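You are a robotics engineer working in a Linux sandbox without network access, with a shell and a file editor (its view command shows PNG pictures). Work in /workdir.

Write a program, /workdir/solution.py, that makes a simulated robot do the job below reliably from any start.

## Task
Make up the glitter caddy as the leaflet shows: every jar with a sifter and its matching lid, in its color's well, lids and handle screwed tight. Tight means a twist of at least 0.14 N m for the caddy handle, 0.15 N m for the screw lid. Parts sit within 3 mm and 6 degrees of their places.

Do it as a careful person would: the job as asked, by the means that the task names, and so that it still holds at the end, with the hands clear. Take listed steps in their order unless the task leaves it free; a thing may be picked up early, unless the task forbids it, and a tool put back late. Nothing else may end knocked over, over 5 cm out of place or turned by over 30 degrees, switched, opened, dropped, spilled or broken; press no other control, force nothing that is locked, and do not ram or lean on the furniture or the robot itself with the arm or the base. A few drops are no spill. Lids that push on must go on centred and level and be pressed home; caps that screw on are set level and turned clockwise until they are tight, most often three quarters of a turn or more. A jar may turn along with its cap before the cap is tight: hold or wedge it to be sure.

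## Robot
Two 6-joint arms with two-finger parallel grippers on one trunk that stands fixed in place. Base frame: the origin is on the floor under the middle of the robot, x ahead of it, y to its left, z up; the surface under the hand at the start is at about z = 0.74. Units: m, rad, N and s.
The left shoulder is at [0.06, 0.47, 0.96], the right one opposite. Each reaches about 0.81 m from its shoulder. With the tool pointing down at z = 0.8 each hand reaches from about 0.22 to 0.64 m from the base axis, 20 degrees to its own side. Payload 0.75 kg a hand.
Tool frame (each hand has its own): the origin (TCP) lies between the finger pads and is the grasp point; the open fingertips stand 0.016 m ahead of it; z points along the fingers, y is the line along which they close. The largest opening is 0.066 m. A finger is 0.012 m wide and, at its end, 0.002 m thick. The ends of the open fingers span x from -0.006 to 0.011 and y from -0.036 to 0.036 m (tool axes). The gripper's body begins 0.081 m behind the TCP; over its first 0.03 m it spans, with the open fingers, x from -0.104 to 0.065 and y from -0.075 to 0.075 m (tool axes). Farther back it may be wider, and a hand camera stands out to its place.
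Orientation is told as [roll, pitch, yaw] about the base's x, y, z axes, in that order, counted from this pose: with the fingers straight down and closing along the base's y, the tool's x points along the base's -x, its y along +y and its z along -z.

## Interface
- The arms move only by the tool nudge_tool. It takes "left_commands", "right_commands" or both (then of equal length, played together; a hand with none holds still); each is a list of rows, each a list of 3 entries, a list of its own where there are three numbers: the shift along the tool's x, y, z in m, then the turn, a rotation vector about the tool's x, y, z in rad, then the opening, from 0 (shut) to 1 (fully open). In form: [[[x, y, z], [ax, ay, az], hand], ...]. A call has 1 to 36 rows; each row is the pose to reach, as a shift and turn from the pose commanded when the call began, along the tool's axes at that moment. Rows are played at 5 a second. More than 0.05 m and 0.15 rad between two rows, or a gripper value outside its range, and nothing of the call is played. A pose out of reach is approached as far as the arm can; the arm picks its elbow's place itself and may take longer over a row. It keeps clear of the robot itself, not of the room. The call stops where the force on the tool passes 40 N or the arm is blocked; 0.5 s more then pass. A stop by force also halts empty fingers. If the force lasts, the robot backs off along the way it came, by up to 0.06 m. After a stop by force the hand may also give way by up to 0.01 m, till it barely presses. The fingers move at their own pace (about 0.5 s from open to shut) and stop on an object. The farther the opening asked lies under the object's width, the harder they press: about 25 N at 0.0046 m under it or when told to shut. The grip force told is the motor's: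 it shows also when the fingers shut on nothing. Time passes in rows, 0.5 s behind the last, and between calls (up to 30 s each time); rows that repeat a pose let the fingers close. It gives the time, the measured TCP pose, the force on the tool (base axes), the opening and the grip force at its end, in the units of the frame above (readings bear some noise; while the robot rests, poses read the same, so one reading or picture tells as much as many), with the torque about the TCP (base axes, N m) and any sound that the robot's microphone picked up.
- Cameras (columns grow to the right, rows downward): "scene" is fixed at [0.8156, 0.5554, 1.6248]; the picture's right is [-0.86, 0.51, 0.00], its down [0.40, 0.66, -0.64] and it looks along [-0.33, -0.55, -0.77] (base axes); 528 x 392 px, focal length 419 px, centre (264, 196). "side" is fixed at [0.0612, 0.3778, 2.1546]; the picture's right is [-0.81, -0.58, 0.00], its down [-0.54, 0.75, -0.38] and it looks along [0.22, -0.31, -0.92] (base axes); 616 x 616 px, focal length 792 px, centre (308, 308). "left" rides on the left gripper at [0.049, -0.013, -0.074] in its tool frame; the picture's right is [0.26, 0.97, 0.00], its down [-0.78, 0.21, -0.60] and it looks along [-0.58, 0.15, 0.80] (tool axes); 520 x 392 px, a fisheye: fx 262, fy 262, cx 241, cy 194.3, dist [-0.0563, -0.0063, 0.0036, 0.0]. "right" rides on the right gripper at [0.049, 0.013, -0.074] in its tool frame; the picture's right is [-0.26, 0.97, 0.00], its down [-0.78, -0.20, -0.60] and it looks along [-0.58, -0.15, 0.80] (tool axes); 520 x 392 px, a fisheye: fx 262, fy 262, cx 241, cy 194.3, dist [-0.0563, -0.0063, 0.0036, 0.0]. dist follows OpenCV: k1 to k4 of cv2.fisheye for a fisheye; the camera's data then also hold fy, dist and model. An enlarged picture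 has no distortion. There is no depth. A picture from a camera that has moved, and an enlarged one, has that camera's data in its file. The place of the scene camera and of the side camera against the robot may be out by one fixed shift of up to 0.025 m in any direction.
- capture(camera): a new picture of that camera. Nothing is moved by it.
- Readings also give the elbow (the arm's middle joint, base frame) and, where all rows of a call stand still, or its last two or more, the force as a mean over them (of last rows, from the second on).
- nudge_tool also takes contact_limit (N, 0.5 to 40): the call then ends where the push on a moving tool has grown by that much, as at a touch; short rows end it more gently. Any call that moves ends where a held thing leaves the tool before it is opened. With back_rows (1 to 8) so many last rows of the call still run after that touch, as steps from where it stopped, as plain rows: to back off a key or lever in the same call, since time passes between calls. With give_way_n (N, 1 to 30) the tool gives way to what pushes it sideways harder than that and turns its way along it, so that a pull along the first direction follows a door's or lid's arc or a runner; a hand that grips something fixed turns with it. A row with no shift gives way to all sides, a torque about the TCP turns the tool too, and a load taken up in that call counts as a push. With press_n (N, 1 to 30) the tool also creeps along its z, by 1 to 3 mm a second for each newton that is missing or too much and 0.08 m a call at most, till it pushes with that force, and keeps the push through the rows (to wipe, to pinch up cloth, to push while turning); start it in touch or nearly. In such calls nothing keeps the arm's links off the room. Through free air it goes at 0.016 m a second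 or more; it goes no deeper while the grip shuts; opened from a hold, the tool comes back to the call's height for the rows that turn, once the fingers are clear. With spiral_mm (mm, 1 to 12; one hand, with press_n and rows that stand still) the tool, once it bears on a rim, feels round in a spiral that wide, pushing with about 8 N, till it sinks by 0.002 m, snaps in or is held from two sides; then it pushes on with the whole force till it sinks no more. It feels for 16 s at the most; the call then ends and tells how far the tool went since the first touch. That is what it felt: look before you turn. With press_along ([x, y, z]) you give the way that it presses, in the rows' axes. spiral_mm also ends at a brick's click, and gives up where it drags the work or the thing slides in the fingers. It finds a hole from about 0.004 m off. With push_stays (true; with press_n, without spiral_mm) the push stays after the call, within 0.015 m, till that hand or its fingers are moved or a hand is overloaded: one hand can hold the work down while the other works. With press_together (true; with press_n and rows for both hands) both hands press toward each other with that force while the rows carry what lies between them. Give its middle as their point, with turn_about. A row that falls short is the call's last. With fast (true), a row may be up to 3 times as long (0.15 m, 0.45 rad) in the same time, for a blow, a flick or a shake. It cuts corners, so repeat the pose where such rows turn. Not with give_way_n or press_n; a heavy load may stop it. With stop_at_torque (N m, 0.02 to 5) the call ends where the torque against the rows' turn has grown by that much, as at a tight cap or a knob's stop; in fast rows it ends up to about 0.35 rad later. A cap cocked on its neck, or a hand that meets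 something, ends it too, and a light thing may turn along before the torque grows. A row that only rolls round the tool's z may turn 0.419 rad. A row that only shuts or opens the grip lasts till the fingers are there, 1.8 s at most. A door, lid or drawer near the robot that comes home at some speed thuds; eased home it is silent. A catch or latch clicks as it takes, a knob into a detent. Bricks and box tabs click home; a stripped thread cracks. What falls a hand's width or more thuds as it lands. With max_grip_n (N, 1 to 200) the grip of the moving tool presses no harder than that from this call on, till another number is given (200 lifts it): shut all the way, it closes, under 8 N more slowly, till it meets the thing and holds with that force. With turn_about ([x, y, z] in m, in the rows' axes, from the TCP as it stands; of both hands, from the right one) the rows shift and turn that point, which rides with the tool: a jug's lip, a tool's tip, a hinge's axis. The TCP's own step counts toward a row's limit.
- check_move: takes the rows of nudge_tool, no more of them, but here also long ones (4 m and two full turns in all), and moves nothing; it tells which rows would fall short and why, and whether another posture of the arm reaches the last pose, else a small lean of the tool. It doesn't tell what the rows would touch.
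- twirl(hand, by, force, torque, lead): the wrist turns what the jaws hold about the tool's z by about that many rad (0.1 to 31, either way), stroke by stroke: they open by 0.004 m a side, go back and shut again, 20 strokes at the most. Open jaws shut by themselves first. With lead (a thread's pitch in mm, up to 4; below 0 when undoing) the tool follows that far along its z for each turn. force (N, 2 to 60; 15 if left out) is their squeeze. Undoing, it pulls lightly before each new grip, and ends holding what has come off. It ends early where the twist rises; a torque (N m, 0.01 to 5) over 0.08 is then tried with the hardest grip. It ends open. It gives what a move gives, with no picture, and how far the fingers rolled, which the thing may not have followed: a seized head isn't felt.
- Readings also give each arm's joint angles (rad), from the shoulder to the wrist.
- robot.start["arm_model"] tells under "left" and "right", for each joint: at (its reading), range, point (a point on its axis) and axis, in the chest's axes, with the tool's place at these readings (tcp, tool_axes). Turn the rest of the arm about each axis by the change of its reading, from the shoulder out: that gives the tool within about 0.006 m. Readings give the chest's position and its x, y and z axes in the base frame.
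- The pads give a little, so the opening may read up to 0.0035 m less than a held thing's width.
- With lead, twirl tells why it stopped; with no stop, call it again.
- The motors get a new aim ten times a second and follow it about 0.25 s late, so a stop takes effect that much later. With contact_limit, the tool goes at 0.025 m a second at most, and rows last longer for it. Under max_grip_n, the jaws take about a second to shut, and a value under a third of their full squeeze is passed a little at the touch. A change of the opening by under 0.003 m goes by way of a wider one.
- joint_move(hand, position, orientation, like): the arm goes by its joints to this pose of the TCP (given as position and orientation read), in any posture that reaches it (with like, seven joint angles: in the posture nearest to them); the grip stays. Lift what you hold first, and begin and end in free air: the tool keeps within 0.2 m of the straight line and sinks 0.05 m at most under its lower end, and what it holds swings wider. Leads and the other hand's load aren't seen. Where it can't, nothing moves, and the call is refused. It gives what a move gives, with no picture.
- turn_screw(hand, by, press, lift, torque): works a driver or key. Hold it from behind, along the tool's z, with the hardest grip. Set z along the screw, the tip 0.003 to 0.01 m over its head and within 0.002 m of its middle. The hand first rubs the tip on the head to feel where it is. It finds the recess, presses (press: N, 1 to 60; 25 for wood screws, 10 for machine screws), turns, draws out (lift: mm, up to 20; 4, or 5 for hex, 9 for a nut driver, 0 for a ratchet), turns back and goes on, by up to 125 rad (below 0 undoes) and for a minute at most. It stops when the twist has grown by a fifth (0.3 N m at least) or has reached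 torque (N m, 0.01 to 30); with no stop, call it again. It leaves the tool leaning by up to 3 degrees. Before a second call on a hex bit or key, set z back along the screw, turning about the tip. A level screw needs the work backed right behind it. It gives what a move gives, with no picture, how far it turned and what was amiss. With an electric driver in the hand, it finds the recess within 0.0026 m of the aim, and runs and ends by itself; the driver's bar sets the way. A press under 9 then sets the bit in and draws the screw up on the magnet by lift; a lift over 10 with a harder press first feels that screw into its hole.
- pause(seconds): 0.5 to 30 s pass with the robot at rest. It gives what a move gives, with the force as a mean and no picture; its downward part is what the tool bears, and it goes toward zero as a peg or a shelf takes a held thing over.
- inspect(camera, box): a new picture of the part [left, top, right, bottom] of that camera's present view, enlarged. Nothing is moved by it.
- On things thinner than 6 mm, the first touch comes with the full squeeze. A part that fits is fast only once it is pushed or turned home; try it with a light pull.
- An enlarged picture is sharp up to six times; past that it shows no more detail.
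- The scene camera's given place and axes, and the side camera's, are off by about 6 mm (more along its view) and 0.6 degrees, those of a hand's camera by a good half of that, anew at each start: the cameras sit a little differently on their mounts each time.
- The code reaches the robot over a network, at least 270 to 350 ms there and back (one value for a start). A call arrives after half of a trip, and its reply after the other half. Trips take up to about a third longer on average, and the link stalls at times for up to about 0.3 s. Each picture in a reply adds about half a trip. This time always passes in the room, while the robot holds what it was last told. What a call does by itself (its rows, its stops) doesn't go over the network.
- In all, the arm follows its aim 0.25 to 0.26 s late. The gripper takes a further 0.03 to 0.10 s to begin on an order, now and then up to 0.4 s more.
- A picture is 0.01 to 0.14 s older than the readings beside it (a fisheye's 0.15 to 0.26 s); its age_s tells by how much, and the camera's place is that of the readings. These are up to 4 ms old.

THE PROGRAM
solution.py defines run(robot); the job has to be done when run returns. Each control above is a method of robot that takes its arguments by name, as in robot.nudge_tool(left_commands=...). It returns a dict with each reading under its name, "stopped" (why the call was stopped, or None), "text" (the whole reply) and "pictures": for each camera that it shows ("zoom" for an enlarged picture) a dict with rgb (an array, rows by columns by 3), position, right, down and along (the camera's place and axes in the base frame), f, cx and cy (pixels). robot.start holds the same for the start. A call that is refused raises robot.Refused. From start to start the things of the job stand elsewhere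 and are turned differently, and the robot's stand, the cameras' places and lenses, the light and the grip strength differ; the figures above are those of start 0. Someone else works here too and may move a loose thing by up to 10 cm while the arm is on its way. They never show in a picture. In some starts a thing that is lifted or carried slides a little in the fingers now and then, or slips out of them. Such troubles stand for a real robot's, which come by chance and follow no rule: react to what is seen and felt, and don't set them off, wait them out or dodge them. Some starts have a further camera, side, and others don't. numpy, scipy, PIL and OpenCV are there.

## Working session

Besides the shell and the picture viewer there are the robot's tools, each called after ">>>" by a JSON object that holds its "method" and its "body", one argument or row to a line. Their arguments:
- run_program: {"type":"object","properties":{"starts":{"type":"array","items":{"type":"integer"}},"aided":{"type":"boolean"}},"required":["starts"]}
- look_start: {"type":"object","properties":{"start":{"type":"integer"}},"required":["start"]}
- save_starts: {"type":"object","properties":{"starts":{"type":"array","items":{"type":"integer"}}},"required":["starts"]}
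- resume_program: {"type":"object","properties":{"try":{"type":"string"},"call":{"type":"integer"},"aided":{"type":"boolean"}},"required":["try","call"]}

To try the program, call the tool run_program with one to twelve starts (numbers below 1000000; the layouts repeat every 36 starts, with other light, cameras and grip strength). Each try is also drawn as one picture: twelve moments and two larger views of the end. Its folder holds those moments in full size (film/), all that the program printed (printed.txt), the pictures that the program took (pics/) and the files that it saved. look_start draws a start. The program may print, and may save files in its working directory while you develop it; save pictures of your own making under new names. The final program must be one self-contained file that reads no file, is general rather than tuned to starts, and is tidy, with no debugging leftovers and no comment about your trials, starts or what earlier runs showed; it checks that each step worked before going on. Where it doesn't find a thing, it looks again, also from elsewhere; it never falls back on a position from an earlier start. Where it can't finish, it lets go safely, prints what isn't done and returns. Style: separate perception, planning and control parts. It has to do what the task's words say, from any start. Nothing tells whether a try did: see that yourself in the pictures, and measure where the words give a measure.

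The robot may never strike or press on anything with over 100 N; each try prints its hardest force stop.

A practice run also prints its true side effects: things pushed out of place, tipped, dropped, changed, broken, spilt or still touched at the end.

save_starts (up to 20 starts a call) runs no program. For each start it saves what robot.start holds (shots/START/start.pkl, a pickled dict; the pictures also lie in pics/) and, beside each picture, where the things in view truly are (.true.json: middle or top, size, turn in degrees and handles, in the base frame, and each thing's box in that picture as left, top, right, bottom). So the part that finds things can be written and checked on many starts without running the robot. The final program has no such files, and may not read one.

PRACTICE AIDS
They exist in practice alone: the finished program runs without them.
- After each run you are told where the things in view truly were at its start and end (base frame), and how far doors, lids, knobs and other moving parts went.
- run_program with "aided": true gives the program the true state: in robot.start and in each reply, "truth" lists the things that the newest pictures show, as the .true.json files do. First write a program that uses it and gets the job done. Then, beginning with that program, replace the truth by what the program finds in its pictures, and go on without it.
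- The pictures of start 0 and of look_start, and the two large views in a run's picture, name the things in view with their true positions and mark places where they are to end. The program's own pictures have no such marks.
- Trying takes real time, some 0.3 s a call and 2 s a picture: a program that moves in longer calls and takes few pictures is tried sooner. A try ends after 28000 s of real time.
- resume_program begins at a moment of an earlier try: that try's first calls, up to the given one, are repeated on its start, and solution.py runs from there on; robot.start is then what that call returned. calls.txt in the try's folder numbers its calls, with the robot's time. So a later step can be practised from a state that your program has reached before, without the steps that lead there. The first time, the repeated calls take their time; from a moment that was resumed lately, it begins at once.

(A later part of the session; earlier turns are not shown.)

```bash
cd /workdir && cat src/38_locate.py src/20_parts.py
```

```text
# ======================================================================
# Perception: where a part is
# ======================================================================

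SEEN = {JAR: 0.38, SIFTER: 0.52, LID: 0.63, HANDLE: 0.42}  # the least support of a loose part
PLAIN = {JAR: 0.6, SIFTER: 0.7, LID: 0.74, HANDLE: 0.55}  # with this much, nothing else is tried
SEATED = {JAR: 0.55, SIFTER: 0.72, LID: 0.57, HANDLE: 0.38}  # the least support of a part at its seat
HELD = 0.28  # the least support of a part in the fingers' shade
PROUD = {JAR: 0.006, SIFTER: 0.0028, LID: 0.0035, HANDLE: 0.0045}  # a part that seems higher over its seat isn't in it


def views_of(views, spot):
    """The sharpest few of the views that show a spot from above."""
    ring = spot + 0.012 * circle(6)
    showing = [view for view in views if view.shows_clearly(view.project(ring)).mean() > 0.6 and unit(view.pose.p - spot)[2] > 0.55]
    return sorted(showing, key=lambda view: norm(view.pose.p - spot) / view.f)[:4]


def fit_loose(part, views, world, spot):
    """The pose of a loose part near a spot: upright, tilted on the mat's edge, or any other way up."""
    shape, best = part.shape, Fit(Pose(p=spot), 0.0, 0.0)
    views, rise, covers = world.unringed(views, part, spot), 0.04 * world.over_caddy(spot), world.covers(spot, part)

    def refined(pose, tilt):
        fit = fit_edges(views, unhidden(part.edges, pose, covers), pose, freedom(0.005, 0.002, tilt, tilt), (0.007, 0.005, 0.003))
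        fit.support -= world.doubt(part, fit.pose)
        return fit

    for tilts, count in (((0.0,), 1), ((0.25, 0.55), 4), ((0.9, 1.55, 2.7, math.pi), 6)) if views else ():
        axes = [leaning(tilt, way) for tilt in tilts for way in circle(1 + round(22 * math.sin(tilt)))]
        starts = [world.rest(part, axis, spot - shape.bulk * axis).raised(rise) for axis in axes]
        rough = [search(views, part.edges, start, around(0.016, rise, 0.004), 0.002, 1)[0] for start in starts]
        likeliest = [pose for _, pose in sorted(rough, key=lambda entry: -entry[0])[:count]]
        fits = [refined(way, 0.15 * (count > 1)) for pose in likeliest for way in (pose, pose.upturned())]
        best = max([best, *fits], key=lambda fit: fit.worth)
        if best.support > PLAIN[shape] and (count > 1 or not world.on_edge(part, best.pose)):
            break
    return best


def fit_near(views, edges_from, start, spread, steps):
    """The best fit at a pose or, where the pictures say so, at one of the steps away from it."""
    def merit(fit):
        step = np.r_[fit.pose.p - start.p, np.cross(start.z, fit.pose.z)]
        surprise = np.sum(np.linalg.lstsq(np.transpose(spread), step, rcond=None)[0] ** 2)
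        return (fit.support - 0.2) * fit.length / max(fits[0].length, 0.05) - 0.008 * min(surprise, 18)

    starts = [start] + [pose for _, pose in search(views, edges_from, start, steps, 0.0006, 4)]
    fits = [fit_edges(views, edges_from, pose, spread, (0.0035, 0.002)) for pose in starts]
    return max(fits, key=merit)


def centred(hold, shape):
    """A part's pose in the tool's frame once the closing fingers have squared it up."""
    if by_the_faces(hold):
        return Pose.along(hold.z * [0, 1, 0], hold.p * [1, 0, 1])
    axis = unit(hold.z * [1, 0, 1])
    return Pose.along(axis, hold @ (UP * shape.grip) * [1, 0, 1] - shape.grip * axis)


def fit_held(part, views, tool, hold):
    """Where a part sits between the fingers; it may have slid, sunk, or swung about the pads."""
    start, closing = tool @ hold, tool.R[:, 1]
    shifts = np.c_[tool.R.T, np.zeros((3, 3))] * [[0.0017], [0.0008], [0.0015]]
    turns = np.array([0.06 * closing, (0.05 if part.shape is HANDLE else 0.015) * np.cross(closing, start.z)])
    spread = np.r_[shifts, np.c_[np.cross(turns, start.p - tool @ PAD), turns]]
    sinking = 0.002 * unit(closing * closing[2] - UP)
    slips = lattice((np.r_[np.cross(sinking, closing), 0, 0, 0], -5, 5), (spread[3], -7, 7),
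                    (np.r_[sinking, 0, 0, 0], -4, int(min(0.034, 0.75 * part.shape.length) / 0.002)))
    return fit_near(views, part.edges, start, spread, slips)


def unhidden(edges_from, pose, covers):
    """A model's edges without what the covering parts hide of it at about this pose."""
    def edges(eye):
        left = edges_from(eye)
        for cover in covers:
            left = [edge.clear_of(eye, cover.shape, pose.inverse() @ cover.pose) for edge in left]
        return left
    return edges


class World:
    """What is known of the table, the caddy and the parts."""

    def __init__(self):
        self.jars = [Part(JAR, colour, colour) for colour in COLOURS]
        self.sifters = [Part(SIFTER, "white", colour) for colour in COLOURS]
        self.lids = [Part(LID, colour, colour) for colour in COLOURS]
        self.handle = Part(HANDLE, "brown")
        self.parts = [*self.lids, *self.jars, *self.sifters, self.handle]
        self.caddy = self.mat = None
        self.clutter = np.zeros(Grid.SHAPE)

    @property
    def loose(self):
        return [part for part in self.parts if part.pose and not part.placed]

    def others(self, *without):
        return [part for part in self.parts if part.pose and part not in without]

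    def under(self, part):
        """The parts that this one goes on, the lowest first."""
        shapes = {SIFTER: (JAR,), LID: (JAR, SIFTER)}.get(part.shape, ())
        return [other for other in self.parts if other.well == part.well and other.shape in shapes]

    def seat(self, part):
        """Where a part belongs."""
        base = self.caddy @ well_centre(part.well) if part.well else self.caddy.p
        for jar in self.under(part)[:1]:
            base = (jar.pose if jar.placed else self.seat(jar)).p
        return Pose(p=base + UP * part.shape.seat)

    def sits(self, part, slack=0.0):
        """Whether a part is in its place, or at most the slack above it, as far as a picture can tell."""
        miss = self.seat(part).inverse() @ part.pose
        return norm(miss.p[:2]) < 0.008 and miss.p[2] < slack + PROUD[part.shape] and miss.z[2] > 0.994

    def settle(self, part):
        part.pose = Pose(p=[*part.pose.p[:2], self.seat(part).p[2]])
        part.placed = part.done = True

    def is_awkward(self, part):
        """Whether it takes more than one picture to tell how a part lies."""
        return part.pose.z[2] < 0.995 or self.on_edge(part, part.pose) or self.over_caddy(part.pose.p)

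    def move_caddy(self, pose):
        for part in self.parts:
            if part.placed:
                part.pose = pose @ self.caddy.inverse() @ part.pose
        self.caddy = pose

    def clouds(self, *without):
        middles = [np.zeros(3), *map(well_centre, COLOURS)]
        caddy = [PETAL.skin(0.002) + middle - UP * CADDY_HEIGHT / 2 for middle in middles]
        caddy += [STUD.skin(0.002) + UP * STUD.length / 2] * (STUD not in without)
        return [self.caddy @ cloud for cloud in caddy] + [part.cloud for part in self.others(*without)]

    def heights(self, *without):
        """The top of the ground, the caddy or a part over each cell."""
        heights, points = self.mat.ground.copy(), np.concatenate(self.clouds(*without))
        np.maximum.at(heights, Grid.index(points), points[:, 2])
        return heights

    def covers(self, point, *without):
        """The parts near enough to hide something at this point."""
        return [part for part in self.others(*without) if norm(level(part.pose.p - point)) < 0.16]

    def edges(self, part, pose):
        """The edges of a part at this pose that its neighbours and, for a jar, its well leave in sight."""
        covers = self.covers(pose.p, part, *self.under(part))
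        if part.shape is JAR and norm(pose.p - self.seat(part).p) < 0.02:
            covers.append(Part(PETAL, None, pose=Pose(p=self.caddy @ well_centre(part.well) - UP * CADDY_HEIGHT / 2)))
        return unhidden(part.edges, pose, covers)

    def unringed(self, views, part, point):
        """For a jar near the caddy: the views without the edge of its ring, which is easily taken for its outline."""
        if part.shape is not JAR or norm(level(point - self.caddy.p)) > 1.6 * CADDY_RADIUS:
            return views
        band = self.caddy @ (well_centre(part.paint) + np.multiply.outer([RING_RADIUS, RING_RADIUS + 0.006], circle(48)))
        return [view.without(band) for view in views]

    def fit_seated(self, part, views, point):
        """The pose of a part near a point at its seat; it may stand high or askew."""
        start = Pose(p=point)
        return fit_near(self.unringed(views, part, point), self.edges(part, start), start,
                        freedom(0.002, 0.003, 0.04), around(0.006, 0.008))

    def hangs_on(self, lid, view, slack):
        """Whether the view shows a held lid's jar hanging under it rather than standing in its well."""
        jar, sifter = self.under(lid)
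        pose = lid.pose.shifted(-(LID.seat + slack) * lid.pose.z)
        hanging = fit_edges([view], unhidden(jar.edges, pose, [lid]), pose, freedom(0.001, 0.001, 0.02), (0.0035, 0.002))
        standing = fit_edges([view], self.edges(sifter, sifter.pose), sifter.pose, freedom(0.002, 0.0), (0.005, 0.0035, 0.002))
        return hanging.support > max(standing.support + 0.15, SEEN[JAR])

    def rest(self, part, axis, point):
        """The pose of a part that stands on the ground with this axis, its middle over the point."""
        shape = part.shape
        low = point + shape.radius * unit(level(axis)) * axis[2] - axis * shape.length / 2 * abs(axis[2])
        return Pose.along(axis, [*point[:2], Grid.at(self.mat.ground, low) + shape.depth(axis)])

    def on_edge(self, part, pose):
        return -part.shape.radius - 0.01 < Grid.at(self.mat.margin, pose.p) < 0.008

    def floor(self, points):
        """The height of the table, the mat, the caddy or a well's bottom under each point, the lower one near an edge."""
        local = level(self.caddy.inverse() @ points)
        from_well = np.min([np.linalg.norm(local - well_centre(colour), axis=-1) for colour in COLOURS], axis=0)
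        inside = np.minimum(from_well, np.linalg.norm(local, axis=-1)) < PETAL.radius - 0.004
        return np.where(inside, self.caddy.p[2] - WELL_DEPTH * (from_well < WELL_RADIUS + 0.004), Grid.at(self.mat.ground, points))

    def doubt(self, part, pose):
        """How much speaks against a part resting at this pose, in terms of support."""
        skin = pose @ part.shape.skin(0.005)
        gap = np.min(skin[:, 2] - self.floor(skin))
        wall = pose @ part.shape.skin(0.005, ends=False)
        overlaps = [other.shape.penetration(other.pose.inverse() @ wall) for other in self.others() if other.placed]
        misfit = max(-gap, 0.0 if self.over_caddy(pose.p) else gap, *overlaps)
        overhanging = 0.004 - part.shape.body[0, 0] < Grid.at(self.mat.margin, pose.p) < -0.003
        unsteady = overhanging if pose.z[2] > 0.9999 else not self.on_edge(part, pose)
        return 20 * max(0.0, misfit - 0.005) + 0.04 * unsteady + 0.06 * (pose.z[2] < -0.5)

    def over_caddy(self, point):
        return norm(level(point - self.caddy.p)) < CADDY_RADIUS

    def find_parts(self, views):
        """Forgets the loose parts that the views show to be gone, and looks for all that are missing."""
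        for part in self.loose:
            fit = fit_edges(views_of(views, part.spot), self.edges(part, part.pose), part.pose, freedom(0.002, 0.001), (0.005, 0.003))
            if fit.visible > 0.8 and fit.support < 0.7 * SEEN[part.shape]:
                part.lose()
        missing = [part for part in self.parts if not part.pose]
        spots = find_spots(views, sorted({part.paint for part in missing}), self.caddy.p) if missing else {}

        @cache
        def fit_at(shape, paint, spot):
            return fit_loose(Part(shape, paint), views_of(views, np.array(spot)), self, np.array(spot))

        for part in missing:
            fits = []
            for fit in itertools.chain(self._fits_at_seat(part, views),
                                       (fit_at(part.shape, part.paint, tuple(spot)) for spot in self._likely(part, spots[part.paint]))):
                if fit.support > SEEN[part.shape] and fit.visible > 0.9 and self._vacant(part, fit.pose.p):
                    fits.append(fit)
                    if fit.support > PLAIN[part.shape] and not self.over_caddy(fit.pose.p):
                        break
            if fits:
                part.pose = max(fits, key=lambda fit: fit.worth).pose

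    def _fits_at_seat(self, part, views):
        """A part that went missing over the caddy may well be in its place."""
        seat = self.seat(part).p
        if part.last_spot is not None and self.over_caddy(part.last_spot):
            fit = self.fit_seated(part, views_of(views, seat), seat)
            if fit.pose.p[2] > seat[2] - 0.0025:
                yield fit

    def _likely(self, part, spots):
        """The spots worth a closer look; on the caddy only for a part that has gone missing."""
        spots = [spot for spot in spots if self._vacant(part, spot)]
        likely = [spot for spot in spots if not self.over_caddy(spot)][:5 if part.shape is SIFTER else 3]
        if part.last_spot is not None:
            likely += [part.last_spot, *[spot for spot in spots if self.over_caddy(spot)][:3]]
            likely += [self.caddy @ well_centre(part.well) + UP * 0.02] if part.well else []
        return likely

    def _vacant(self, part, point):
        """Whether a part can be at this point: on the open table or the caddy, and not where another is known to be."""
        in_the_open = (Grid.at(self.mat.openness, point) > (0.1 if part.shape is HANDLE else 0.3)
                       and Grid.at(self.mat.margin, point) > -TABLE_BORDER)
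        return ((in_the_open or self.over_caddy(point))
                and all(norm(level(point - other.spot)) > 0.028 for other in self.loose)
                and all(norm(point - other.pose.p) > 0.014 for other in self.others(*self.under(part)) if other.placed))


# ======================================================================
# The parts
# ======================================================================

COLOURS = ("pink", "gold", "green", "blue", "purple")  # anticlockwise round the caddy

WELL_CIRCLE, WELL_RADIUS, WELL_DEPTH = 0.062, 0.024, 0.016
RING_RADIUS, RING_HEIGHT = 0.0315, 0.0005
CADDY_HEIGHT = 0.022
CADDY_RADIUS = 0.100


def well_centre(colour):
    """Middle of a well's mouth in the caddy's frame, whose origin is at the stud's root."""
    return WELL_CIRCLE * heading(2 * math.pi * COLOURS.index(colour) / 5)


def by_the_faces(hold):
    """Whether the fingers close along the axis of a part that has this pose in the tool's frame."""
    return abs(hold.z[1]) > 0.7


class Shape:
    """A solid of revolution about z with its origin at half height, given in millimetres.

    body is its outer profile, paint that of what shows its colour and marks are further
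    visible circles, all as (radius, height over the foot). Most of its colour is seen at
    the height bulk, the pads take it at the height grip, and in its place its middle
    stands at the height seat over the origin of what carries it."""

    def __init__(self, name, body, paint=None, marks=(), bulk=0, grip=0, seat=0):
        self.name = name
        self.length = body[-1][1] / 1000
        self.body, self.paint, self.marks = (np.reshape(profile, (-1, 2)) / 1000 - [0, self.length / 2]
                                             for profile in (body, paint or body, marks))
        self.radius = self.body[:, 0].max()
        self.waist = self.body[self.body[:, 0] == self.radius, 1].mean()
        self.bulk, self.grip = bulk / 1000 - self.length / 2, grip / 1000 - self.length / 2
        self.seat = seat / 1000

    def depth(self, axis):
        """How far its lowest point lies under its middle."""
        return float(np.max(self.body @ [norm(axis[:2]), -axis[2]]))

    def width(self, hold):
        """How far apart the fingers stand when it has this pose in the tool's frame."""
        return self.length if by_the_faces(hold) else 2 * self.radius

    def penetration(self, points):
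        """How far the deepest of some points, given in its own frame, lies inside it."""
        radii, heights = np.linalg.norm(points[:, :2], axis=1), points[:, 2]
        return float(np.max(np.minimum(np.interp(heights, *self.body.T[::-1]) - radii, self.length / 2 - np.abs(heights))))

    @cache
    def skin(self, spacing, ends=True):
        """Points all over its surface, with or without its two flat ends."""
        profile = np.r_[[[0, -self.length / 2]], self.body, [[0, self.length / 2]]] if ends else self.body
        section = np.concatenate([np.linspace(a, b, 2 + int(norm(b - a) / spacing))[1:] for a, b in zip(profile, profile[1:])])
        return np.concatenate([radius * circle(1 + int(2 * math.pi * radius / spacing)) + height * UP for radius, height in section])


JAR = Shape("jar", [(22.5, 0), (22.5, 41), (18, 44), (18, 56)],
            paint=[(20.8, 2.7), (20.8, 40.5), (15.8, 44.2), (15.8, 47.1)],
            marks=[(22.2, 0), (22.5, 20), (22.5, 36), (18.6, 44.6), (15.9, 56)], bulk=24, grip=31, seat=12)
SIFTER = Shape("sifter", [(14.5, 0), (14.5, 5.5), (18, 5.6), (18, 15.4)], marks=[(1.6, -0.3), (1.6, 15.7)],
               bulk=13, grip=14.5, seat=30)
LID = Shape("lid", [(23, 0), (23, 22)], paint=[(22.6, 0), (22.6, 21.5)], marks=[(19, -0.1)], bulk=16, grip=13, seat=29)
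HANDLE = Shape("handle", [(10, 0), (10, 11), (6.8, 27), (6.8, 79.5), (16.7, 91.5), (16.7, 104), (8, 112)],
               bulk=98, grip=98, seat=56)
STUD = Shape("stud", [(4, 0), (4, 12)], grip=11.5)
PETAL = Shape("petal", [(38, 0), (38, 22)])


@dataclass(eq=False)
class Part:
    shape: Shape
    paint: str
    well: str = None  # the colour of the well that it belongs to
    pose: Pose = None  # None while it has to be looked for
    placed: bool = False
    done: bool = False
    last_spot: np.ndarray = None

    def __str__(self):
        return f"{self.shape.name} for the {self.well} well" if self.well else self.shape.name

    @property
    def spot(self):
        return self.pose @ (UP * self.shape.bulk)

    @property
    def ends(self):
        return self.pose @ np.outer([-0.5, 0.5], UP * self.shape.length)

    @property
    def cloud(self):
        return self.pose @ self.shape.skin(0.002)

    @property
    def whereabouts(self):
        return self.spot if self.pose else self.last_spot

    def lose(self):
        self.last_spot, self.pose, self.placed, self.done = self.whereabouts, None, False, False

    def edges(self, eye):
        return shape_edges(self.shape, self.paint, eye)
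```

```bash
cd /workdir && awk '{printf "%s:%s:%s ", $1,int($2),substr($4,1,2)}' runs/060_start820417/calls.txt | fold -w 220; echo; ls runs/060_start820417/pics | head -12; cat tools/mont.py
```

```text
1:0:jo 2:5:nu 3:6:jo 4:8:nu 5:9:in 6:11:nu 7:12:in 8:14:nu 9:15:in 10:17:nu 11:18:in 12:20:nu 13:20:in 14:23:nu 15:23:in 16:28:nu 17:29:in 18:32:nu 19:32:in 20:36:nu 21:36:in 22:40:nu 23:43:nu 24:44:in 25:48:nu 26:48:in 
27:50:nu 28:50:in 29:55:nu 30:57:nu 31:57:in 32:60:nu 33:60:in 34:63:nu 35:63:in 36:66:nu 37:66:in 38:71:nu 39:72:in 40:75:nu 41:76:in 42:79:nu 43:79:in 44:83:nu 45:86:nu 46:87:in 47:89:nu 48:90:in 49:92:nu 50:92:in 51:1
27:nu 52:130:nu 53:130:in 54:133:nu 55:133:in 56:136:nu 57:137:in 58:139:nu 59:139:in 60:143:nu 61:146:nu 62:147:in 63:149:nu 64:150:in 65:152:nu 66:153:in 67:156:nu 68:156:in 69:158:nu 70:159:in 71:161:nu 72:162:in 73:1
88:nu 74:188:in 75:191:nu 76:191:in 77:194:nu 78:194:in 79:197:nu 80:197:in 81:200:nu 82:200:in 83:202:nu 84:203:in 85:206:nu 86:210:nu 87:210:in 88:213:nu 89:213:in 90:216:nu 91:216:in 92:219:nu 93:219:in 94:241:nu 95:2
41:in 96:244:nu 97:244:in 98:247:nu 99:247:in 100:250:nu 101:250:in 102:254:nu 103:257:nu 104:258:in 105:260:nu 106:261:in 107:263:nu 108:264:in 109:266:nu 110:267:in 111:269:nu 112:270:in 113:272:nu 114:273:in 115:292:n
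u 116:292:in 117:294:nu 118:296:nu 119:297:nu 120:299:nu 121:301:nu 122:301:in 123:303:nu 124:304:in 125:306:nu 126:308:nu 127:310:nu 128:312:nu 129:312:in 130:316:nu 131:316:in 132:318:nu 133:320:nu 134:321:nu 135:322:n
u 136:324:nu 137:325:nu 138:327:nu 139:329:nu 140:331:nu 141:333:nu 142:334:in 143:337:nu 144:337:in 145:340:nu 146:341:in 147:344:nu 148:344:in 149:350:nu 150:350:in 151:352:nu 152:354:nu 153:355:nu 154:357:nu 155:358:n
u 156:360:nu 157:361:in 158:364:nu 159:364:in 160:366:nu 161:368:nu 162:370:nu 163:373:nu 164:373:in 165:376:nu 166:377:in 167:379:nu 168:381:nu 169:382:nu 170:384:nu 171:388:nu 172:389:nu 173:390:jo 174:392:nu 175:394:n
u 176:396:nu 177:396:in 178:400:nu 179:400:in 180:403:nu 181:403:in 182:406:nu 183:406:in 184:409:nu 185:409:in 186:412:nu 187:412:in 188:415:nu 189:415:in 190:418:nu 191:421:nu 192:421:in 193:424:nu 194:424:in 195:427:n
u 196:427:in 197:430:nu 198:430:in 199:463:nu 200:463:in 201:466:nu 202:467:in 203:469:nu 204:470:in 205:472:nu 206:473:in 207:477:nu 208:480:nu 209:480:in 210:483:nu 211:483:in 212:486:nu 213:486:in 214:489:nu 215:489:i
n 216:492:nu 217:492:in 218:494:nu 219:495:in 220:527:nu 221:528:in 222:530:nu 223:531:in 224:534:nu 225:534:in 226:537:nu 227:537:in 228:540:nu 229:540:in 230:542:nu 231:543:in 232:546:nu 233:548:nu 234:549:in 235:551:n
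u 236:552:in 237:554:nu 238:555:in 239:557:nu 240:558:in 241:591:nu 242:591:in 243:594:nu 244:594:in 245:597:nu 246:597:in 247:600:nu 248:600:in 249:607:nu 250:608:nu 251:609:in 252:612:nu 253:612:in 254:615:nu 255:615:i
n 256:618:nu 257:618:in 258:621:nu 259:625:nu 260:625:in 261:628:nu 262:628:in 263:631:nu 264:631:in 265:634:nu 266:635:in 267:637:nu 268:637:in 269:640:nu 270:640:in 271:672:nu 272:672:in 273:675:nu 274:675:in 275:678:n
u 276:678:in 277:681:nu 278:681:in 279:684:nu 280:684:in 281:687:nu 282:687:in 283:691:nu 284:694:nu 285:694:in 286:697:nu 287:697:in 288:700:nu 289:700:in 290:703:nu 291:703:in 292:737:nu 293:737:in 294:740:nu 295:740:i
n 296:743:nu 297:743:in 298:746:nu 299:746:in 300:750:nu 301:753:nu 302:754:in 303:756:nu 304:757:in 305:759:nu 306:760:in 307:763:nu 308:763:in 309:765:nu 310:766:in 311:768:nu 312:769:in 313:801:nu 314:801:in 315:804:n
u 316:805:in 317:808:nu 318:808:in 319:811:nu 320:812:in 321:846:nu 322:846:in 323:849:nu 324:849:in 325:852:nu 326:852:in 327:855:nu 328:855:in 329:858:nu 330:858:in 331:861:nu 332:861:in 333:865:nu 334:867:nu 335:867:i
n 336:870:nu 337:871:in 338:873:nu 339:874:in 340:876:nu 341:877:in 342:909:nu 343:910:in 344:913:nu 345:913:in 346:915:nu 347:916:in 348:919:nu 349:919:in 350:923:nu 351:926:nu 352:927:in 353:929:nu 354:930:in 355:932:n
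u 356:933:in 357:935:nu 358:936:in 359:938:nu 360:939:in 361:941:nu 362:942:in 363:974:nu 364:975:in 365:977:nu 366:978:in 367:980:nu 368:981:in 369:984:nu 370:984:in 371:986:nu 372:987:in 373:989:nu 374:990:in 375:993:n
u 376:995:nu 377:996:in 378:998:nu 379:999:in 380:1001:nu 381:1002:in 382:1004:nu 383:1005:in 384:1038:nu 
000_left.json
000_left.png
000_right.json
000_right.png
000_scene.json
000_scene.png
000_side.json
000_side.png
006_zoom.json
006_zoom.png
009_zoom.json
009_zoom.png
import sys,cv2,numpy as np
def mont(files,out,cols,scale=1.0,label=True):
    ims=[cv2.imread(f) if isinstance(f,str) else f for f in files]
    ims=[cv2.resize(i,None,fx=scale,fy=scale,interpolation=cv2.INTER_AREA if scale<1 else cv2.INTER_CUBIC) for i in ims]
    h=max(i.shape[0] for i in ims);w=max(i.shape[1] for i in ims)
    rows=(len(ims)+cols-1)//cols
    M=np.zeros((rows*h,cols*w,3),np.uint8)
    for k,i in enumerate(ims):
        i=i.copy()
        if label and isinstance(files[k],str): cv2.putText(i,files[k][-34:],(2,12),0,0.4,(0,255,255),1)
        M[k//cols*h:k//cols*h+i.shape[0],k%cols*w:k%cols*w+i.shape[1]]=i
    cv2.imwrite(out,M)
if __name__=='__main__':
    mont(sys.argv[4:],sys.argv[1],int(sys.argv[2]),float(sys.argv[3]))
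```

```bash
cd /workdir && cat src/30_view.py src/36_table.py src/44_calibration.py
```

```text
# ======================================================================
# Perception: pictures
# ======================================================================

MAT_CHROMA = np.array([-0.08, -0.05], np.float32)

PAINT_RULES = {
    "pink": lambda a, b: a - np.abs(b),
    "gold": lambda a, b: b - 2.4 * np.abs(a) - 0.04,
    "green": lambda a, b: -a - 2.0 * np.maximum(-b, 0) - 0.5 * np.maximum(b, 0) - 0.05,
    "blue": lambda a, b: -0.55 * a - 0.83 * b - np.abs(0.83 * a - 0.55 * b) - 0.08,
    "purple": lambda a, b: 0.6 * a - 0.8 * b - np.abs(0.8 * a + 0.6 * b),
    "brown": lambda a, b: 2.0 * np.minimum(a - 0.5 * b, b - 0.4 * a),
    "white": lambda a, b: 0.3 - 3.0 * np.maximum(np.hypot(a - 0.025, (b - 2 * a) / 2), 0.03),
}


def chroma(levels):
    """Red against green and yellow against blue; shadows hardly change them."""
    red, green, blue = np.moveaxis(levels, -1, 0)
    return red - green, (red + green) / 2 - blue


def paint_strength(name, levels):
    return np.clip(PAINT_RULES[name](*chroma(levels)), 0, 0.45)


class View:
    """A picture together with its lens and the pose of its camera."""

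    def __init__(self, picture):
        self.rgb = np.asarray(picture["rgb"], np.uint8)
        self.height, self.width = self.rgb.shape[:2]
        self.f = float(picture["f"])
        self.centre = np.array([picture["cx"], picture["cy"]]) - 0.5
        fisheye = picture.get("model") == "fisheye"
        self.bend = np.r_[np.asarray(picture["dist"], float)[::-1], 1.0] if fisheye else None
        axes = np.column_stack([picture[k] for k in ("right", "down", "along")])
        self.pose = Pose(Rotation.from_matrix(axes).as_matrix(), picture["position"])
        self.cast = np.zeros(2)
        self.fingers = ()  # their skins

    def recast(self, cast):
        """A copy with this colour cast, without what has been worked out from the picture so far."""
        view = copy.copy(self)
        for name in ("levels", "ground", "blind"):
            vars(view).pop(name, None)
        view.cast = cast
        return view

    def without(self, outlines):
        """A copy that is also blind between two outlines."""
        view = copy.copy(self)
        view.blind = cv2.fillPoly(self.blind.copy(), list(np.int32(self.project(outlines))), 1)
        return view

    def project(self, points):
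        local = (np.asarray(points, float) - self.pose.p) @ self.pose.R
        across, depth = local[..., :2], local[..., 2:]
        if self.bend is None:
            return self.centre + self.f * across / np.maximum(depth, 1e-4)
        radius = np.maximum(np.linalg.norm(across, axis=-1, keepdims=True), 1e-9)
        angle = np.arctan2(radius, depth)
        return self.centre + self.f * angle * np.polyval(self.bend, angle**2) * across / radius

    def scale(self, point):
        """Pixels to a metre at this point."""
        sight = point - self.pose.p
        return self.f / (norm(sight) if self.bend is not None else max(sight @ self.pose.z, 0.01))

    def shows(self, pixels, margin=0.0):
        limit = np.array([self.width - 1, self.height - 1]) - margin
        return np.all((pixels >= margin) & (pixels <= limit), axis=-1)

    def shows_clearly(self, pixels):
        return self.shows(pixels, 3) & (self.sample(self.blind, pixels) == 0)

    @staticmethod
    def sample(image, pixels):
        grid = np.clip(pixels, -1e4, 1e4).astype(np.float32)
        values = cv2.remap(image, grid.reshape(-1, *grid.shape[-2:]), None, cv2.INTER_LINEAR,
                           borderMode=cv2.BORDER_REPLICATE)
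        return values.reshape(grid.shape[:-1] + image.shape[2:])

    @cached_property
    def levels(self):
        """Logarithms of the colours, without the camera's cast; that fades out in the highlights."""
        smooth = cv2.GaussianBlur(np.float32(self.rgb), (0, 0), 0.7 if self.bend is not None else 1.0)
        share = np.clip((250 - smooth.min(axis=2, keepdims=True)) / 40, 0, 1)
        return np.log(smooth + 8) - share * np.float32([self.cast[0] / 2, -self.cast[0] / 2, -self.cast[1]])

    @cached_property
    def ground(self):
        """Where the picture shows the mat, and where bare wood."""
        a, b = (cv2.blur(channel, (3, 3)) for channel in chroma(self.levels))
        return (np.uint8((np.abs(a + 0.08) < 0.05) & (np.abs(b - 2 * a - 0.11) < 0.07)),
                np.uint8((np.abs(a - 0.2) < 0.11) & (np.abs(b - 2 * a - 0.05) < 0.09)))

    @cached_property
    def blind(self):
        """Where the black fingers or the rim of the lens hide the room."""
        colours = cv2.blur(self.rgb, (3, 3))
        dark = (colours.max(axis=2) < 48) & (np.ptp(colours, axis=2) < 14)
        dark = cv2.morphologyEx(dark.astype(np.uint8), cv2.MORPH_OPEN, np.ones((5, 5), np.uint8))
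        for skin in self.fingers:
            ahead = skin[unit(skin - self.pose.p) @ self.pose.z > 0.1]
            cv2.fillConvexPoly(dark, cv2.convexHull(np.int32(self.project(ahead))), 1)
        return cv2.dilate(dark, np.ones((5, 5), np.uint8))


# ======================================================================
# Perception: the table and what lies on it
# ======================================================================

TABLE_TOP = 0.740
MAT_TOP = 0.748
RIM_LEVEL = 0.792  # here a tray reaches out beyond its foot
TABLE_BORDER = 0.22  # how far the table runs on beyond the mat, up to the wall


class Grid:
    """Square cells over all of the table that the hands can reach."""

    CELL = 0.003
    CORNER = np.array([0.15, -0.75])
    SHAPE = (270, 480)
    POINTS = np.dstack([CORNER + CELL * np.indices(SHAPE).transpose(1, 2, 0), np.zeros(SHAPE)])

    @classmethod
    def index(cls, points):
        cells = np.clip(np.rint((points[..., :2] - cls.CORNER) / cls.CELL), 0, np.array(cls.SHAPE) - 1).astype(int)
        return cells[..., 0], cells[..., 1]

    @classmethod
    def at(cls, layer, points):
        return layer[cls.index(points)]

    @classmethod
    def distances(cls, point):
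        return np.hypot(cls.POINTS[..., 0] - point[0], cls.POINTS[..., 1] - point[1])

    @classmethod
    def disc(cls, radius):
        return cv2.getStructuringElement(cv2.MORPH_ELLIPSE, (1 + 2 * round(radius / cls.CELL),) * 2)


class Mat:
    """Where the work mat covers the table, and how much bare ground there is around each cell."""

    def __init__(self, views):
        votes, bare = np.zeros((2, *Grid.SHAPE))
        for view in views:
            pixels = view.project(Grid.POINTS + UP * MAT_TOP)
            clear = view.shows_clearly(pixels)
            votes += (view.sample(view.ground[0], pixels) - 0.5) * clear
            bare += (view.sample(np.maximum(*view.ground), pixels) - 0.4) * clear
        self.openness = cv2.filter2D(np.float32(bare > 0), -1, Grid.disc(0.05) / Grid.disc(0.05).sum())
        covered = cv2.morphologyEx((votes > 0).astype(np.uint8), cv2.MORPH_OPEN, Grid.disc(0.021))
        _, labels, stats, _ = cv2.connectedComponentsWithStats((votes > 0).astype(np.uint8))
        cells = np.argwhere((labels == 1 + stats[1:, cv2.CC_STAT_AREA].argmax()) & (covered > 0))
        corners = cv2.boxPoints(cv2.minAreaRect(np.float32(cells[:, ::-1])))
        inside = cv2.fillConvexPoly(np.zeros(Grid.SHAPE, np.uint8), np.rint(corners).astype(np.int32), 1) > 0
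        self.margin = Grid.CELL * (ndimage.distance_transform_edt(inside) - ndimage.distance_transform_edt(~inside))
        self.corner = Grid.POINTS[inside].min(axis=0)  # the near one on the right
        self.ground = np.where(inside, MAT_TOP, TABLE_TOP)


def find_spots(views, paints, caddy):
    """For each paint, the points where the views agree on a patch of it, amid bare ground or on the caddy; best first."""
    levels, on_caddy = (0.762, 0.785, 0.82, 0.845), Grid.distances(caddy) < CADDY_RADIUS + 0.03
    inner, outer = (patch / np.float32(patch.sum()) for patch in
                    (Grid.disc(0.015), Grid.disc(0.033) - np.pad(Grid.disc(0.027), 2)))
    scores = np.zeros((len(paints), len(levels), *Grid.SHAPE), np.float32)
    for k, z in enumerate(levels):
        count = np.zeros(Grid.SHAPE, np.float32)
        for view in views:
            pixels = np.float32(view.project(Grid.POINTS + UP * z))
            colours, clear = view.sample(view.levels, pixels), np.float32(view.shows_clearly(pixels))
            seen, ring = cv2.filter2D(clear, -1, inner) > 0.8, cv2.filter2D(clear, -1, outer) + 0.01
            bare = np.minimum(1.5 * cv2.filter2D(clear * view.sample(np.maximum(*view.ground), pixels), -1, outer) / ring, 1)
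            count += seen
            for score, paint in zip(scores, paints):
                strength = paint_strength(paint, colours)
                excess = cv2.filter2D(strength, -1, inner) - cv2.filter2D(strength * clear, -1, outer) / ring
                score[k] += seen * np.tanh(excess / 0.25) * np.maximum(on_caddy, bare if k < 2 else paint == "brown")
        scores[:, k] /= count + 0.3
    spots = {}
    for score, paint in zip(scores, paints):
        best = score.max(axis=0)
        peaks = np.argwhere((best == cv2.dilate(best, Grid.disc(0.03))) & (best > 0.1))
        spots[paint] = [Grid.POINTS[i, j] + UP * levels[score[:, i, j].argmax()]
                        for i, j in sorted(peaks, key=lambda cell: -best[tuple(cell)])]
    return spots


def ground_masks(view, mat, known):
    """Where a view shows bare ground, and where the fingers or the known things (point clouds) leave that open."""
    pixels = view.project(Grid.POINTS + UP * MAT_TOP)
    wood, unknown = cv2.erode(view.ground[1], np.ones((3, 3), np.uint8)), view.blind.copy()
    on_mat = pixels[(mat.margin > 0.006) & view.shows(pixels, -20)]
    if len(on_mat):
        cv2.fillConvexPoly(wood, cv2.convexHull(np.int32(on_mat)), 0)
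    for cloud in known:
        middle = cloud.mean(axis=0)
        if view.shows(view.project(middle), -150):
            cv2.fillConvexPoly(unknown, cv2.convexHull(np.int32(view.project(cloud + 0.008 * unit(cloud - middle)))), 1)
    return cv2.morphologyEx(view.ground[0] | wood, cv2.MORPH_OPEN, np.ones((7, 7), np.uint8)) * (1 - unknown), unknown


def find_clutter(views, mat, known):
    """How high things other than the known ones can stand on each cell.

    A column ends where some picture shows bare ground behind it."""
    masks = [(view, *ground_masks(view, mat, known)) for view in views]

    def filled(z):
        covered, free = np.zeros((2, *Grid.SHAPE), bool)
        for view, bare, unknown in masks:
            pixels = view.project(Grid.POINTS + UP * z)
            seen = view.shows(pixels, 3) & (view.sample(unknown, pixels) == 0)
            covered |= seen
            free |= seen & (view.sample(bare, pixels) > 0)
        covered &= ~free & (Grid.POINTS[..., 0] > mat.corner[0]) & (np.abs(mat.margin) > 0.012)
        return cv2.morphologyEx(np.uint8(covered), cv2.MORPH_OPEN, np.ones((2, 2), np.uint8))

    feet = filled(MAT_TOP)
    bulky = cv2.morphologyEx(feet, cv2.MORPH_OPEN, Grid.disc(0.03))
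    rims = filled(RIM_LEVEL) & cv2.dilate(bulky, Grid.disc(0.055)) & (mat.margin < 0)
    bottoms = np.where(rims, RIM_LEVEL, MAT_TOP * feet)
    cells = Grid.POINTS[bottoms > 0]
    tops = np.full(len(cells), MAT_TOP + 0.25)
    for (view, bare, _), z in itertools.product(masks, np.arange(MAT_TOP, MAT_TOP + 0.25, 0.008)):
        pixels = view.project(cells + UP * z)
        column, row = np.int32(np.clip(pixels + 0.5, 0, [view.width - 1, view.height - 1])).T
        tops[view.shows(pixels) & (bare[row, column] > 0) & (tops > z) & (bottoms[bottoms > 0] < z)] = z
    heights = np.zeros(Grid.SHAPE)
    heights[bottoms > 0] = tops
    return heights


# ======================================================================
# Perception: where the hands and their cameras truly are
# ======================================================================

SIGHTING_NOISE = np.r_[[0.0004] * 3, [0.003] * 3]


class HandEye:
    """An arm's joint offsets and the seat of its camera on the gripper."""

    SPREAD = np.r_[[0.01] * 3, [0.06] * 3, 0.003, 0.003, 0.006, [0.005] * 3]

    def __init__(self, chain):
        self.chain = chain
        self.errors = np.zeros(12)
        self.cast = np.zeros(2)
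        self.told = []  # the poses of tool and camera that the robot gave for each picture
        self.told_mount = None

    @property
    def offsets(self):
        return self.errors[:6]

    @property
    def mount(self):
        """The camera's pose in the tool's frame."""
        return self.told_mount.stepped(self.errors[6:])

    def view(self, picture, motors, gap):
        view = View(picture)
        view.eye, view.told, view.gap = self, view.pose, gap
        self.told.append((self.chain.forward(motors), view.told))
        return self.corrected(view)

    def corrected(self, view):
        """A view with what is known of the errors now.

        The arm creeps after a reading, so its posture is taken from the place that is told for the camera."""
        terms = np.concatenate([np.c_[tool.R, np.eye(3)] for tool, _ in self.told] + [0.3 * np.eye(6)[3:]])
        reaches = np.concatenate([camera.p - tool.p for tool, camera in self.told] + [np.zeros(3)])
        place, misreading = np.split(np.linalg.lstsq(terms, reaches, rcond=None)[0], 2)
        self.told_mount = Pose(Rotation.from_matrix([tool.R.T @ camera.R for tool, camera in self.told]).mean().as_matrix(), place)
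        view = view.recast(self.cast)
        view.motors = self.chain.inverse(view.told.shifted(-misreading) @ self.told_mount.inverse())
        view.pose = self.camera(view, self.errors)
        view.fingers = self.chain.forward(view.motors + self.offsets) @ finger_skins(view.gap)
        return view

    def balance(self, views):
        """Takes the camera's colour cast from how it shows the mat."""
        samples = []
        for view in views:
            tint = np.dstack(chroma(view.levels)) - MAT_CHROMA
            grey = np.all(np.abs(tint) < [0.09, 0.13], axis=2) & (view.rgb.min(axis=2) > 80) & (view.rgb.max(axis=2) < 190)
            samples.append(tint[grey] + view.cast)
        self.cast = np.median(np.concatenate(samples + [[self.cast]]), axis=0)

    def camera(self, view, errors):
        return self.chain.forward(view.motors + errors[:6]) @ self.told_mount.stepped(errors[6:])

    def sensitivity(self, joints, point):
        """How each error shifts and turns a thing seen at this point."""
        tool, axes, pivots = self.chain.links(joints)
        camera = tool @ self.mount
        axes = np.r_[axes, np.zeros((3, 3)), camera.R.T]
        shifts = np.cross(axes, point - np.r_[pivots, [camera.p] * 6])
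        shifts[6:9] = camera.R.T
        return np.r_[shifts.T, axes.T]


def calibrate(eyes, sightings):
    """Sets the eyes' errors so that all sightings (view, caddy's pose in the camera) agree.

    Returns the caddy's pose and by how far each sighting misses it."""
    first = sightings[0][0].pose @ sightings[0][1]
    flat = Pose(rotation(UP * bearing(first.R[:, 0])), [*first.p[:2], MAT_TOP + CADDY_HEIGHT])

    def errors_of(values):
        return {eye: values[6 + 12 * i:18 + 12 * i] * HandEye.SPREAD for i, eye in enumerate(eyes)}

    def residuals(values):
        caddy, errors = flat.stepped(values[:6] * 0.01), errors_of(values)
        misses = [caddy.step_to(view.eye.camera(view, errors[view.eye]) @ seen) / SIGHTING_NOISE for view, seen in sightings]
        return np.r_[np.ravel(misses), values[2:5] * [25, 10, 10], values[6:]]

    start = np.r_[np.zeros(6), np.ravel([eye.errors / HandEye.SPREAD for eye in eyes])]
    values = least_squares(residuals, start, loss="soft_l1", f_scale=2.0, ftol=1e-5).x
    for eye, errors in errors_of(values).items():
        eye.errors = errors
    caddy = flat.stepped(values[:6] * 0.01 * [1, 1, 1, 0, 0, 1])
    return caddy, [norm((view.eye.camera(view, view.eye.errors) @ seen).p - caddy.p) for view, seen in sightings]
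```

```bash
cd /workdir && cat src/32_fit.py src/37_caddy.py
```

```text
# ======================================================================
# Perception: fitting the outline of a known shape to pictures
# ======================================================================

SPACING = 0.0015  # between the points of an edge
BLEED = 0.0003  # light and shade make a silhouette look this much larger or smaller


@dataclass
class Edge:
    """A run of points on a model's edge, each with the way out across it; paint is what ends there, if anything."""
    points: np.ndarray
    across: np.ndarray
    paint: str = None

    def clear_of(self, eye, shape, pose):
        """The part of this edge that a shape at this pose doesn't hide."""
        local = pose.inverse()
        keep = ~hidden_and_backed(shape, local @ eye, local @ self.points, 0.0005)[0]
        return Edge(self.points[keep], self.across[keep], self.paint)


def hidden_and_backed(shape, eye, points, margin):
    """Whether the shape lies before each point, and whether it lies behind it."""
    heights = np.r_[shape.paint[:, 1], np.arange(shape.paint[0, 1], shape.paint[-1, 1], 0.004)]
    sight = points - eye
    shares = (heights - eye[2]) / np.where(np.abs(sight[:, 2:]) < 1e-6, 1e-6, sight[:, 2:])
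    radii = np.hypot(eye[0] + shares * sight[:, :1], eye[1] + shares * sight[:, 1:2])
    through = radii < np.interp(heights, *shape.paint.T[::-1]) + margin
    return np.any(through & (shares < 1), axis=1), np.any(through & (shares >= 1), axis=1)


def ways_across(points, tangents, outward, eye):
    """Square to an edge and to the line of sight; the shorter, the more the edge is foreshortened."""
    across = np.cross(tangents, unit(points - eye))
    return across * np.where(np.sum(across * outward, axis=1, keepdims=True) < 0, -1, 1)


def ring_edges(eye):
    """The outer edges of the caddy's five painted rings."""
    radial = circle(64)
    rings = {colour: well_centre(colour) + RING_RADIUS * radial + RING_HEIGHT * UP for colour in COLOURS}
    return [Edge(ring, unit(ways_across(ring, np.cross(UP, radial), radial, eye)), colour) for colour, ring in rings.items()]


def shape_edges(shape, paint, eye):
    """The silhouette, creases and marks of a shape as seen from a point in its own frame."""
    faces = np.r_[[[0.0, -1.0]], unit(np.diff(shape.paint, axis=0))[:, ::-1] * [1, -1], [[0.0, 1.0]]]
    runs = []  # rows of point, tangent, outward direction and whether the surface turns away there

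    def ring(radius, height):
        radial = circle(max(32, int(2 * math.pi * radius / SPACING)))
        return radial, radius * radial + height * UP, radial[:, [1, 0, 2]] * [-1, 1, 0]

    for k, (radius, height) in enumerate(shape.paint):
        radial, points, tangents = ring(radius, height)
        normals = faces[k:k + 2, :1, None] * radial + faces[k:k + 2, 1:, None] * UP
        facing = (np.sum(normals * (eye - points), axis=2) > 0).sum(axis=0)
        keep = (facing == 1) | ((facing == 2) & (faces[k] @ faces[k + 1] < 0.6))
        runs.append(np.c_[points, tangents, normals.sum(axis=0), facing == 1][keep])
    for low, high, (out, up) in zip(shape.paint, shape.paint[1:], faces[1:]):
        cosine = (low[0] - up / out * (eye[2] - low[1])) / max(norm(eye[:2]), 1e-6)
        section = np.linspace(low, high, int(norm(high - low) / SPACING) + 2)[1:-1]
        for side in (-1, 1) if abs(cosine) < 1 else ():
            plane = np.array([heading(bearing(eye) + side * math.acos(cosine)), UP])
            runs.append(np.c_[section @ plane, np.tile(np.r_[unit(high - low) @ plane, [out, up] @ plane, 1], (len(section), 1))])
    for radius, height in shape.marks:
        radial, points, tangents = ring(radius, height)
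        runs.append(np.c_[points, tangents, radial, np.zeros(len(points))])

    table = np.concatenate(runs)
    points, across = table[:, :3], ways_across(*np.hsplit(table[:, :9], 3), eye)
    hidden, backed = hidden_and_backed(shape, eye, points, -0.0002)
    seen, rim = ~hidden, (table[:, 9] > 0) & ~backed
    rank = np.where(rim, -1, np.repeat(np.arange(len(runs)), [len(run) for run in runs]))
    pairs = cKDTree(unit(points - eye) * norm(eye)).query_pairs(0.6 * SPACING, output_type="ndarray")
    first, second = np.r_[pairs, pairs[:, ::-1]].T
    seen[second[seen[first] & (rank[first] < rank[second])]] = False  # edges that coincide count once
    seen &= np.diff(np.floor(np.cumsum(np.linalg.norm(across, axis=1))), prepend=0) > 0
    return [Edge(points[chosen], unit(across[chosen]), name) for chosen, name in ((seen & rim, paint), (seen & ~rim, None))]


def edges_in(views, edges_from, pose):
    return [(view, edge) for view in views for edge in edges_from(pose.inverse() @ view.pose.p) if len(edge.points) > 3]


def contrast(change):
    """The size of a change of levels, in which colour counts for more than brightness."""
    return np.sqrt(np.square(change @ np.float32(np.eye(3) - 0.7 / 3)) @ np.ones(3, np.float32))


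def borne_out(drop):
    """What an edge is worth, by how much of its paint ends at it."""
    return 0.4 + 0.6 * np.clip(drop / 0.07, 0, 1)


def likeness(view, edge, turns, shifts, gap):
    """For many poses at once: how much more than by chance the picture changes across an edge."""
    sides = np.concatenate([edge.points - gap * edge.across, edge.points + gap * edge.across])
    pixels = view.project(sides @ turns.transpose(0, 2, 1) + shifts[:, None])
    inner, outer = np.split(view.sample(view.levels, pixels), 2, axis=1)
    change = contrast(cv2.blur(inner - outer, (7, 1)))
    response = change / (change + 0.08)
    if edge.paint:
        response *= borne_out(cv2.blur(paint_strength(edge.paint, inner) - paint_strength(edge.paint, outer), (3, 1)))
    seen = view.shows_clearly(pixels[:, len(edge.points):])
    return np.sum((response - 0.3) * seen, axis=1) * (1.0 if edge.paint else 0.6)


def search(views, edges_from, start, steps, gap, count):
    """The likeliest few of the poses that the steps (shifts and turns in base axes) lead to, with their scores."""
    turns, shifts = Rotation.from_rotvec(steps[:, 3:]).as_matrix() @ start.R, start.p + steps[:, :3]
    scores, found = np.zeros(len(steps)), []
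    for view, edge in edges_in(views, edges_from, start):
        for chunk in np.array_split(np.arange(len(steps)), 1 + len(steps) // 200) if edge.paint or gap < SPACING else ():
            scores[chunk] += likeness(view, edge, turns[chunk], shifts[chunk], gap)
    while len(found) < count and np.isfinite(scores.max()):
        best = scores.argmax()
        found.append((scores[best], Pose(turns[best], shifts[best])))
        scores[np.linalg.norm((steps - steps[best]) * [1, 1, 1, 0.02, 0.02, 0.02], axis=1) < 3.5 * gap] = -np.inf
    return found


def lattice(*axes):
    """All sums of multiples of steps, from (step, least multiple, greatest multiple)."""
    multiples = itertools.product(*(range(least, greatest + 1) for _, least, greatest in axes))
    return np.array(list(multiples)) @ np.array([step for step, _, _ in axes])


def around(across, height=0.0, stride=0.002, yaw=0.0):
    """Steps that cover shifts, and turns about the vertical, of up to these sizes."""
    strides = stride * np.array([1, 1, 1, 1, 1, 20])
    counts = np.rint(np.array([across, across, height, 0, 0, yaw]) / strides).astype(int)
    return lattice(*((step, -count, count) for step, count in zip(np.diag(strides), counts)))


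class Evidence:
    """For each point of an edge: how much a picture looks like it at each distance across it."""

    STEPS, SPARE = 20, 12

    def __init__(self, view, edge, pose, reach):
        points, across = pose @ edge.points, edge.across @ pose.R.T
        pixels, stride = view.project(points), reach / self.STEPS
        offsets = np.arange(-self.STEPS - self.SPARE, self.STEPS + self.SPARE + 1)[:, None]
        levels = view.sample(view.levels, pixels[:, None] + offsets * (view.project(points + stride * across) - pixels)[:, None])

        blur = max(0.8, 1 / (stride * view.scale(pose.p)))
        change = 2.5 * blur * contrast(np.gradient(cv2.GaussianBlur(levels, (0, 0), sigmaX=blur, sigmaY=1.5), axis=1))
        response = change / (ndimage.maximum_filter1d(change, 1 + 2 * int(3 * blur), axis=1) + 0.04)
        if edge.paint:
            width = int(np.clip(0.002 / stride, 2, self.SPARE))
            drop = ndimage.correlate1d(paint_strength(edge.paint, levels), np.r_[np.ones(width), 0, -np.ones(width)] / width, axis=1)
            response *= borne_out(drop)
        else:
            response = np.maximum(response - response.mean(axis=1, keepdims=True), 0)
        self.response = response[:, self.SPARE:-self.SPARE]
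        self.levers = np.c_[across, np.cross(points - pose.p, across), np.full(len(points), bool(edge.paint))]
        self.painted = np.full(len(points), bool(edge.paint))
        self.seen = view.shows(pixels, 3) & view.shows_clearly(view.project(points + 0.002 * across))


@dataclass
class Fit:
    pose: Pose
    support: float  # how well its visible edges lie on those of the pictures, 0 to about 1
    visible: float  # how many whole silhouettes the pictures show of it
    length: float = 0.0  # of these silhouettes

    @property
    def worth(self):
        return (self.support - 0.2) * math.sqrt(self.length)


def fit_edges(views, edges_from, start, spread, reaches):
    """Moves a pose till its model's edges lie on those of the pictures.

    The rows of spread are the shifts and turns (base axes) by which the pose may be off."""
    spread = block_diag(spread, BLEED)
    pose, moved = start, np.zeros(len(spread))
    offsets = np.linspace(-1, 1, 2 * Evidence.STEPS + 1, dtype=np.float32)
    for reach in reaches:
        found = [Evidence(view, edge, pose, reach) for view, edge in edges_in(views, edges_from, pose)]
        if sum(np.sum(item.seen & item.painted) for item in found) < 15:
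            return Fit(pose, 0.0, 0.0)
        levers, response, painted, seen = (np.concatenate([getattr(item, key) for item in found])
                                           for key in ("levers", "response", "painted", "seen"))
        visible = len(views) * seen[painted].mean()
        gains, response, painted = levers[seen] @ spread.T / reach, response[seen], painted[seen]
        step = np.zeros(len(spread))
        for width in (0.45, 0.45, 0.3, 0.3, 0.2, 0.2, 0.15, 0.15):
            misses = offsets - np.float32(gains @ step)[:, None]
            near = response * np.exp(-0.5 * np.minimum((misses / np.float32(width)) ** 2, 50))
            pulls = near * response**2
            weighted = gains.T * near.max(axis=1) ** 2 * 30 / (painted.sum() * width**2)
            step = step + np.linalg.solve(weighted @ gains + np.eye(len(step)),
                                          weighted @ (np.sum(pulls * misses, axis=1) / (pulls.sum(axis=1) + 1e-6)) - moved - step)
        moved = moved + step
        pose = Pose(rotation(moved @ spread[:, 3:6]) @ start.R, start.p + moved @ spread[:, :3])
    return Fit(pose, float(np.sum(near.max(axis=1) - 0.17 * ~painted) / painted.sum()), visible, SPACING * painted.sum())


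def freedom(across, height, tilt=0.0, yaw=0.0):
    sizes = np.array([across, across, height, tilt, tilt, yaw])
    return np.diag(sizes)[sizes > 0]


def find_caddy(view):
    """Looks for the five rings anywhere on the table."""
    grid = Grid.POINTS + UP * (MAT_TOP + CADDY_HEIGHT)
    pixels, disc = view.project(grid), np.float32(Grid.disc(0.029))
    levels = view.sample(view.levels, pixels)
    maps = [np.sqrt(np.abs(cv2.filter2D(np.minimum(paint_strength(colour, levels), 0.2) * view.shows(pixels), -1, disc)))
            for colour in COLOURS]
    options = []
    for yaw in np.radians(np.arange(0, 360, 5)):
        turn = rotation(UP * yaw)
        total = sum(np.roll(paint, np.rint(-(turn @ well_centre(colour))[:2] / Grid.CELL).astype(int), (0, 1))
                    for colour, paint in zip(COLOURS, maps)) * (grid[..., 0] < 0.72)
        options.append((total.max(), Pose(turn, grid[np.unravel_index(total.argmax(), total.shape)])))
    rough = max(options, key=lambda option: option[0])[1]
    return fit_edges([view], ring_edges, rough, freedom(0.02, 0.02, 0.15, 0.15), (0.016, 0.012, 0.008, 0.005, 0.003, 0.002))
```

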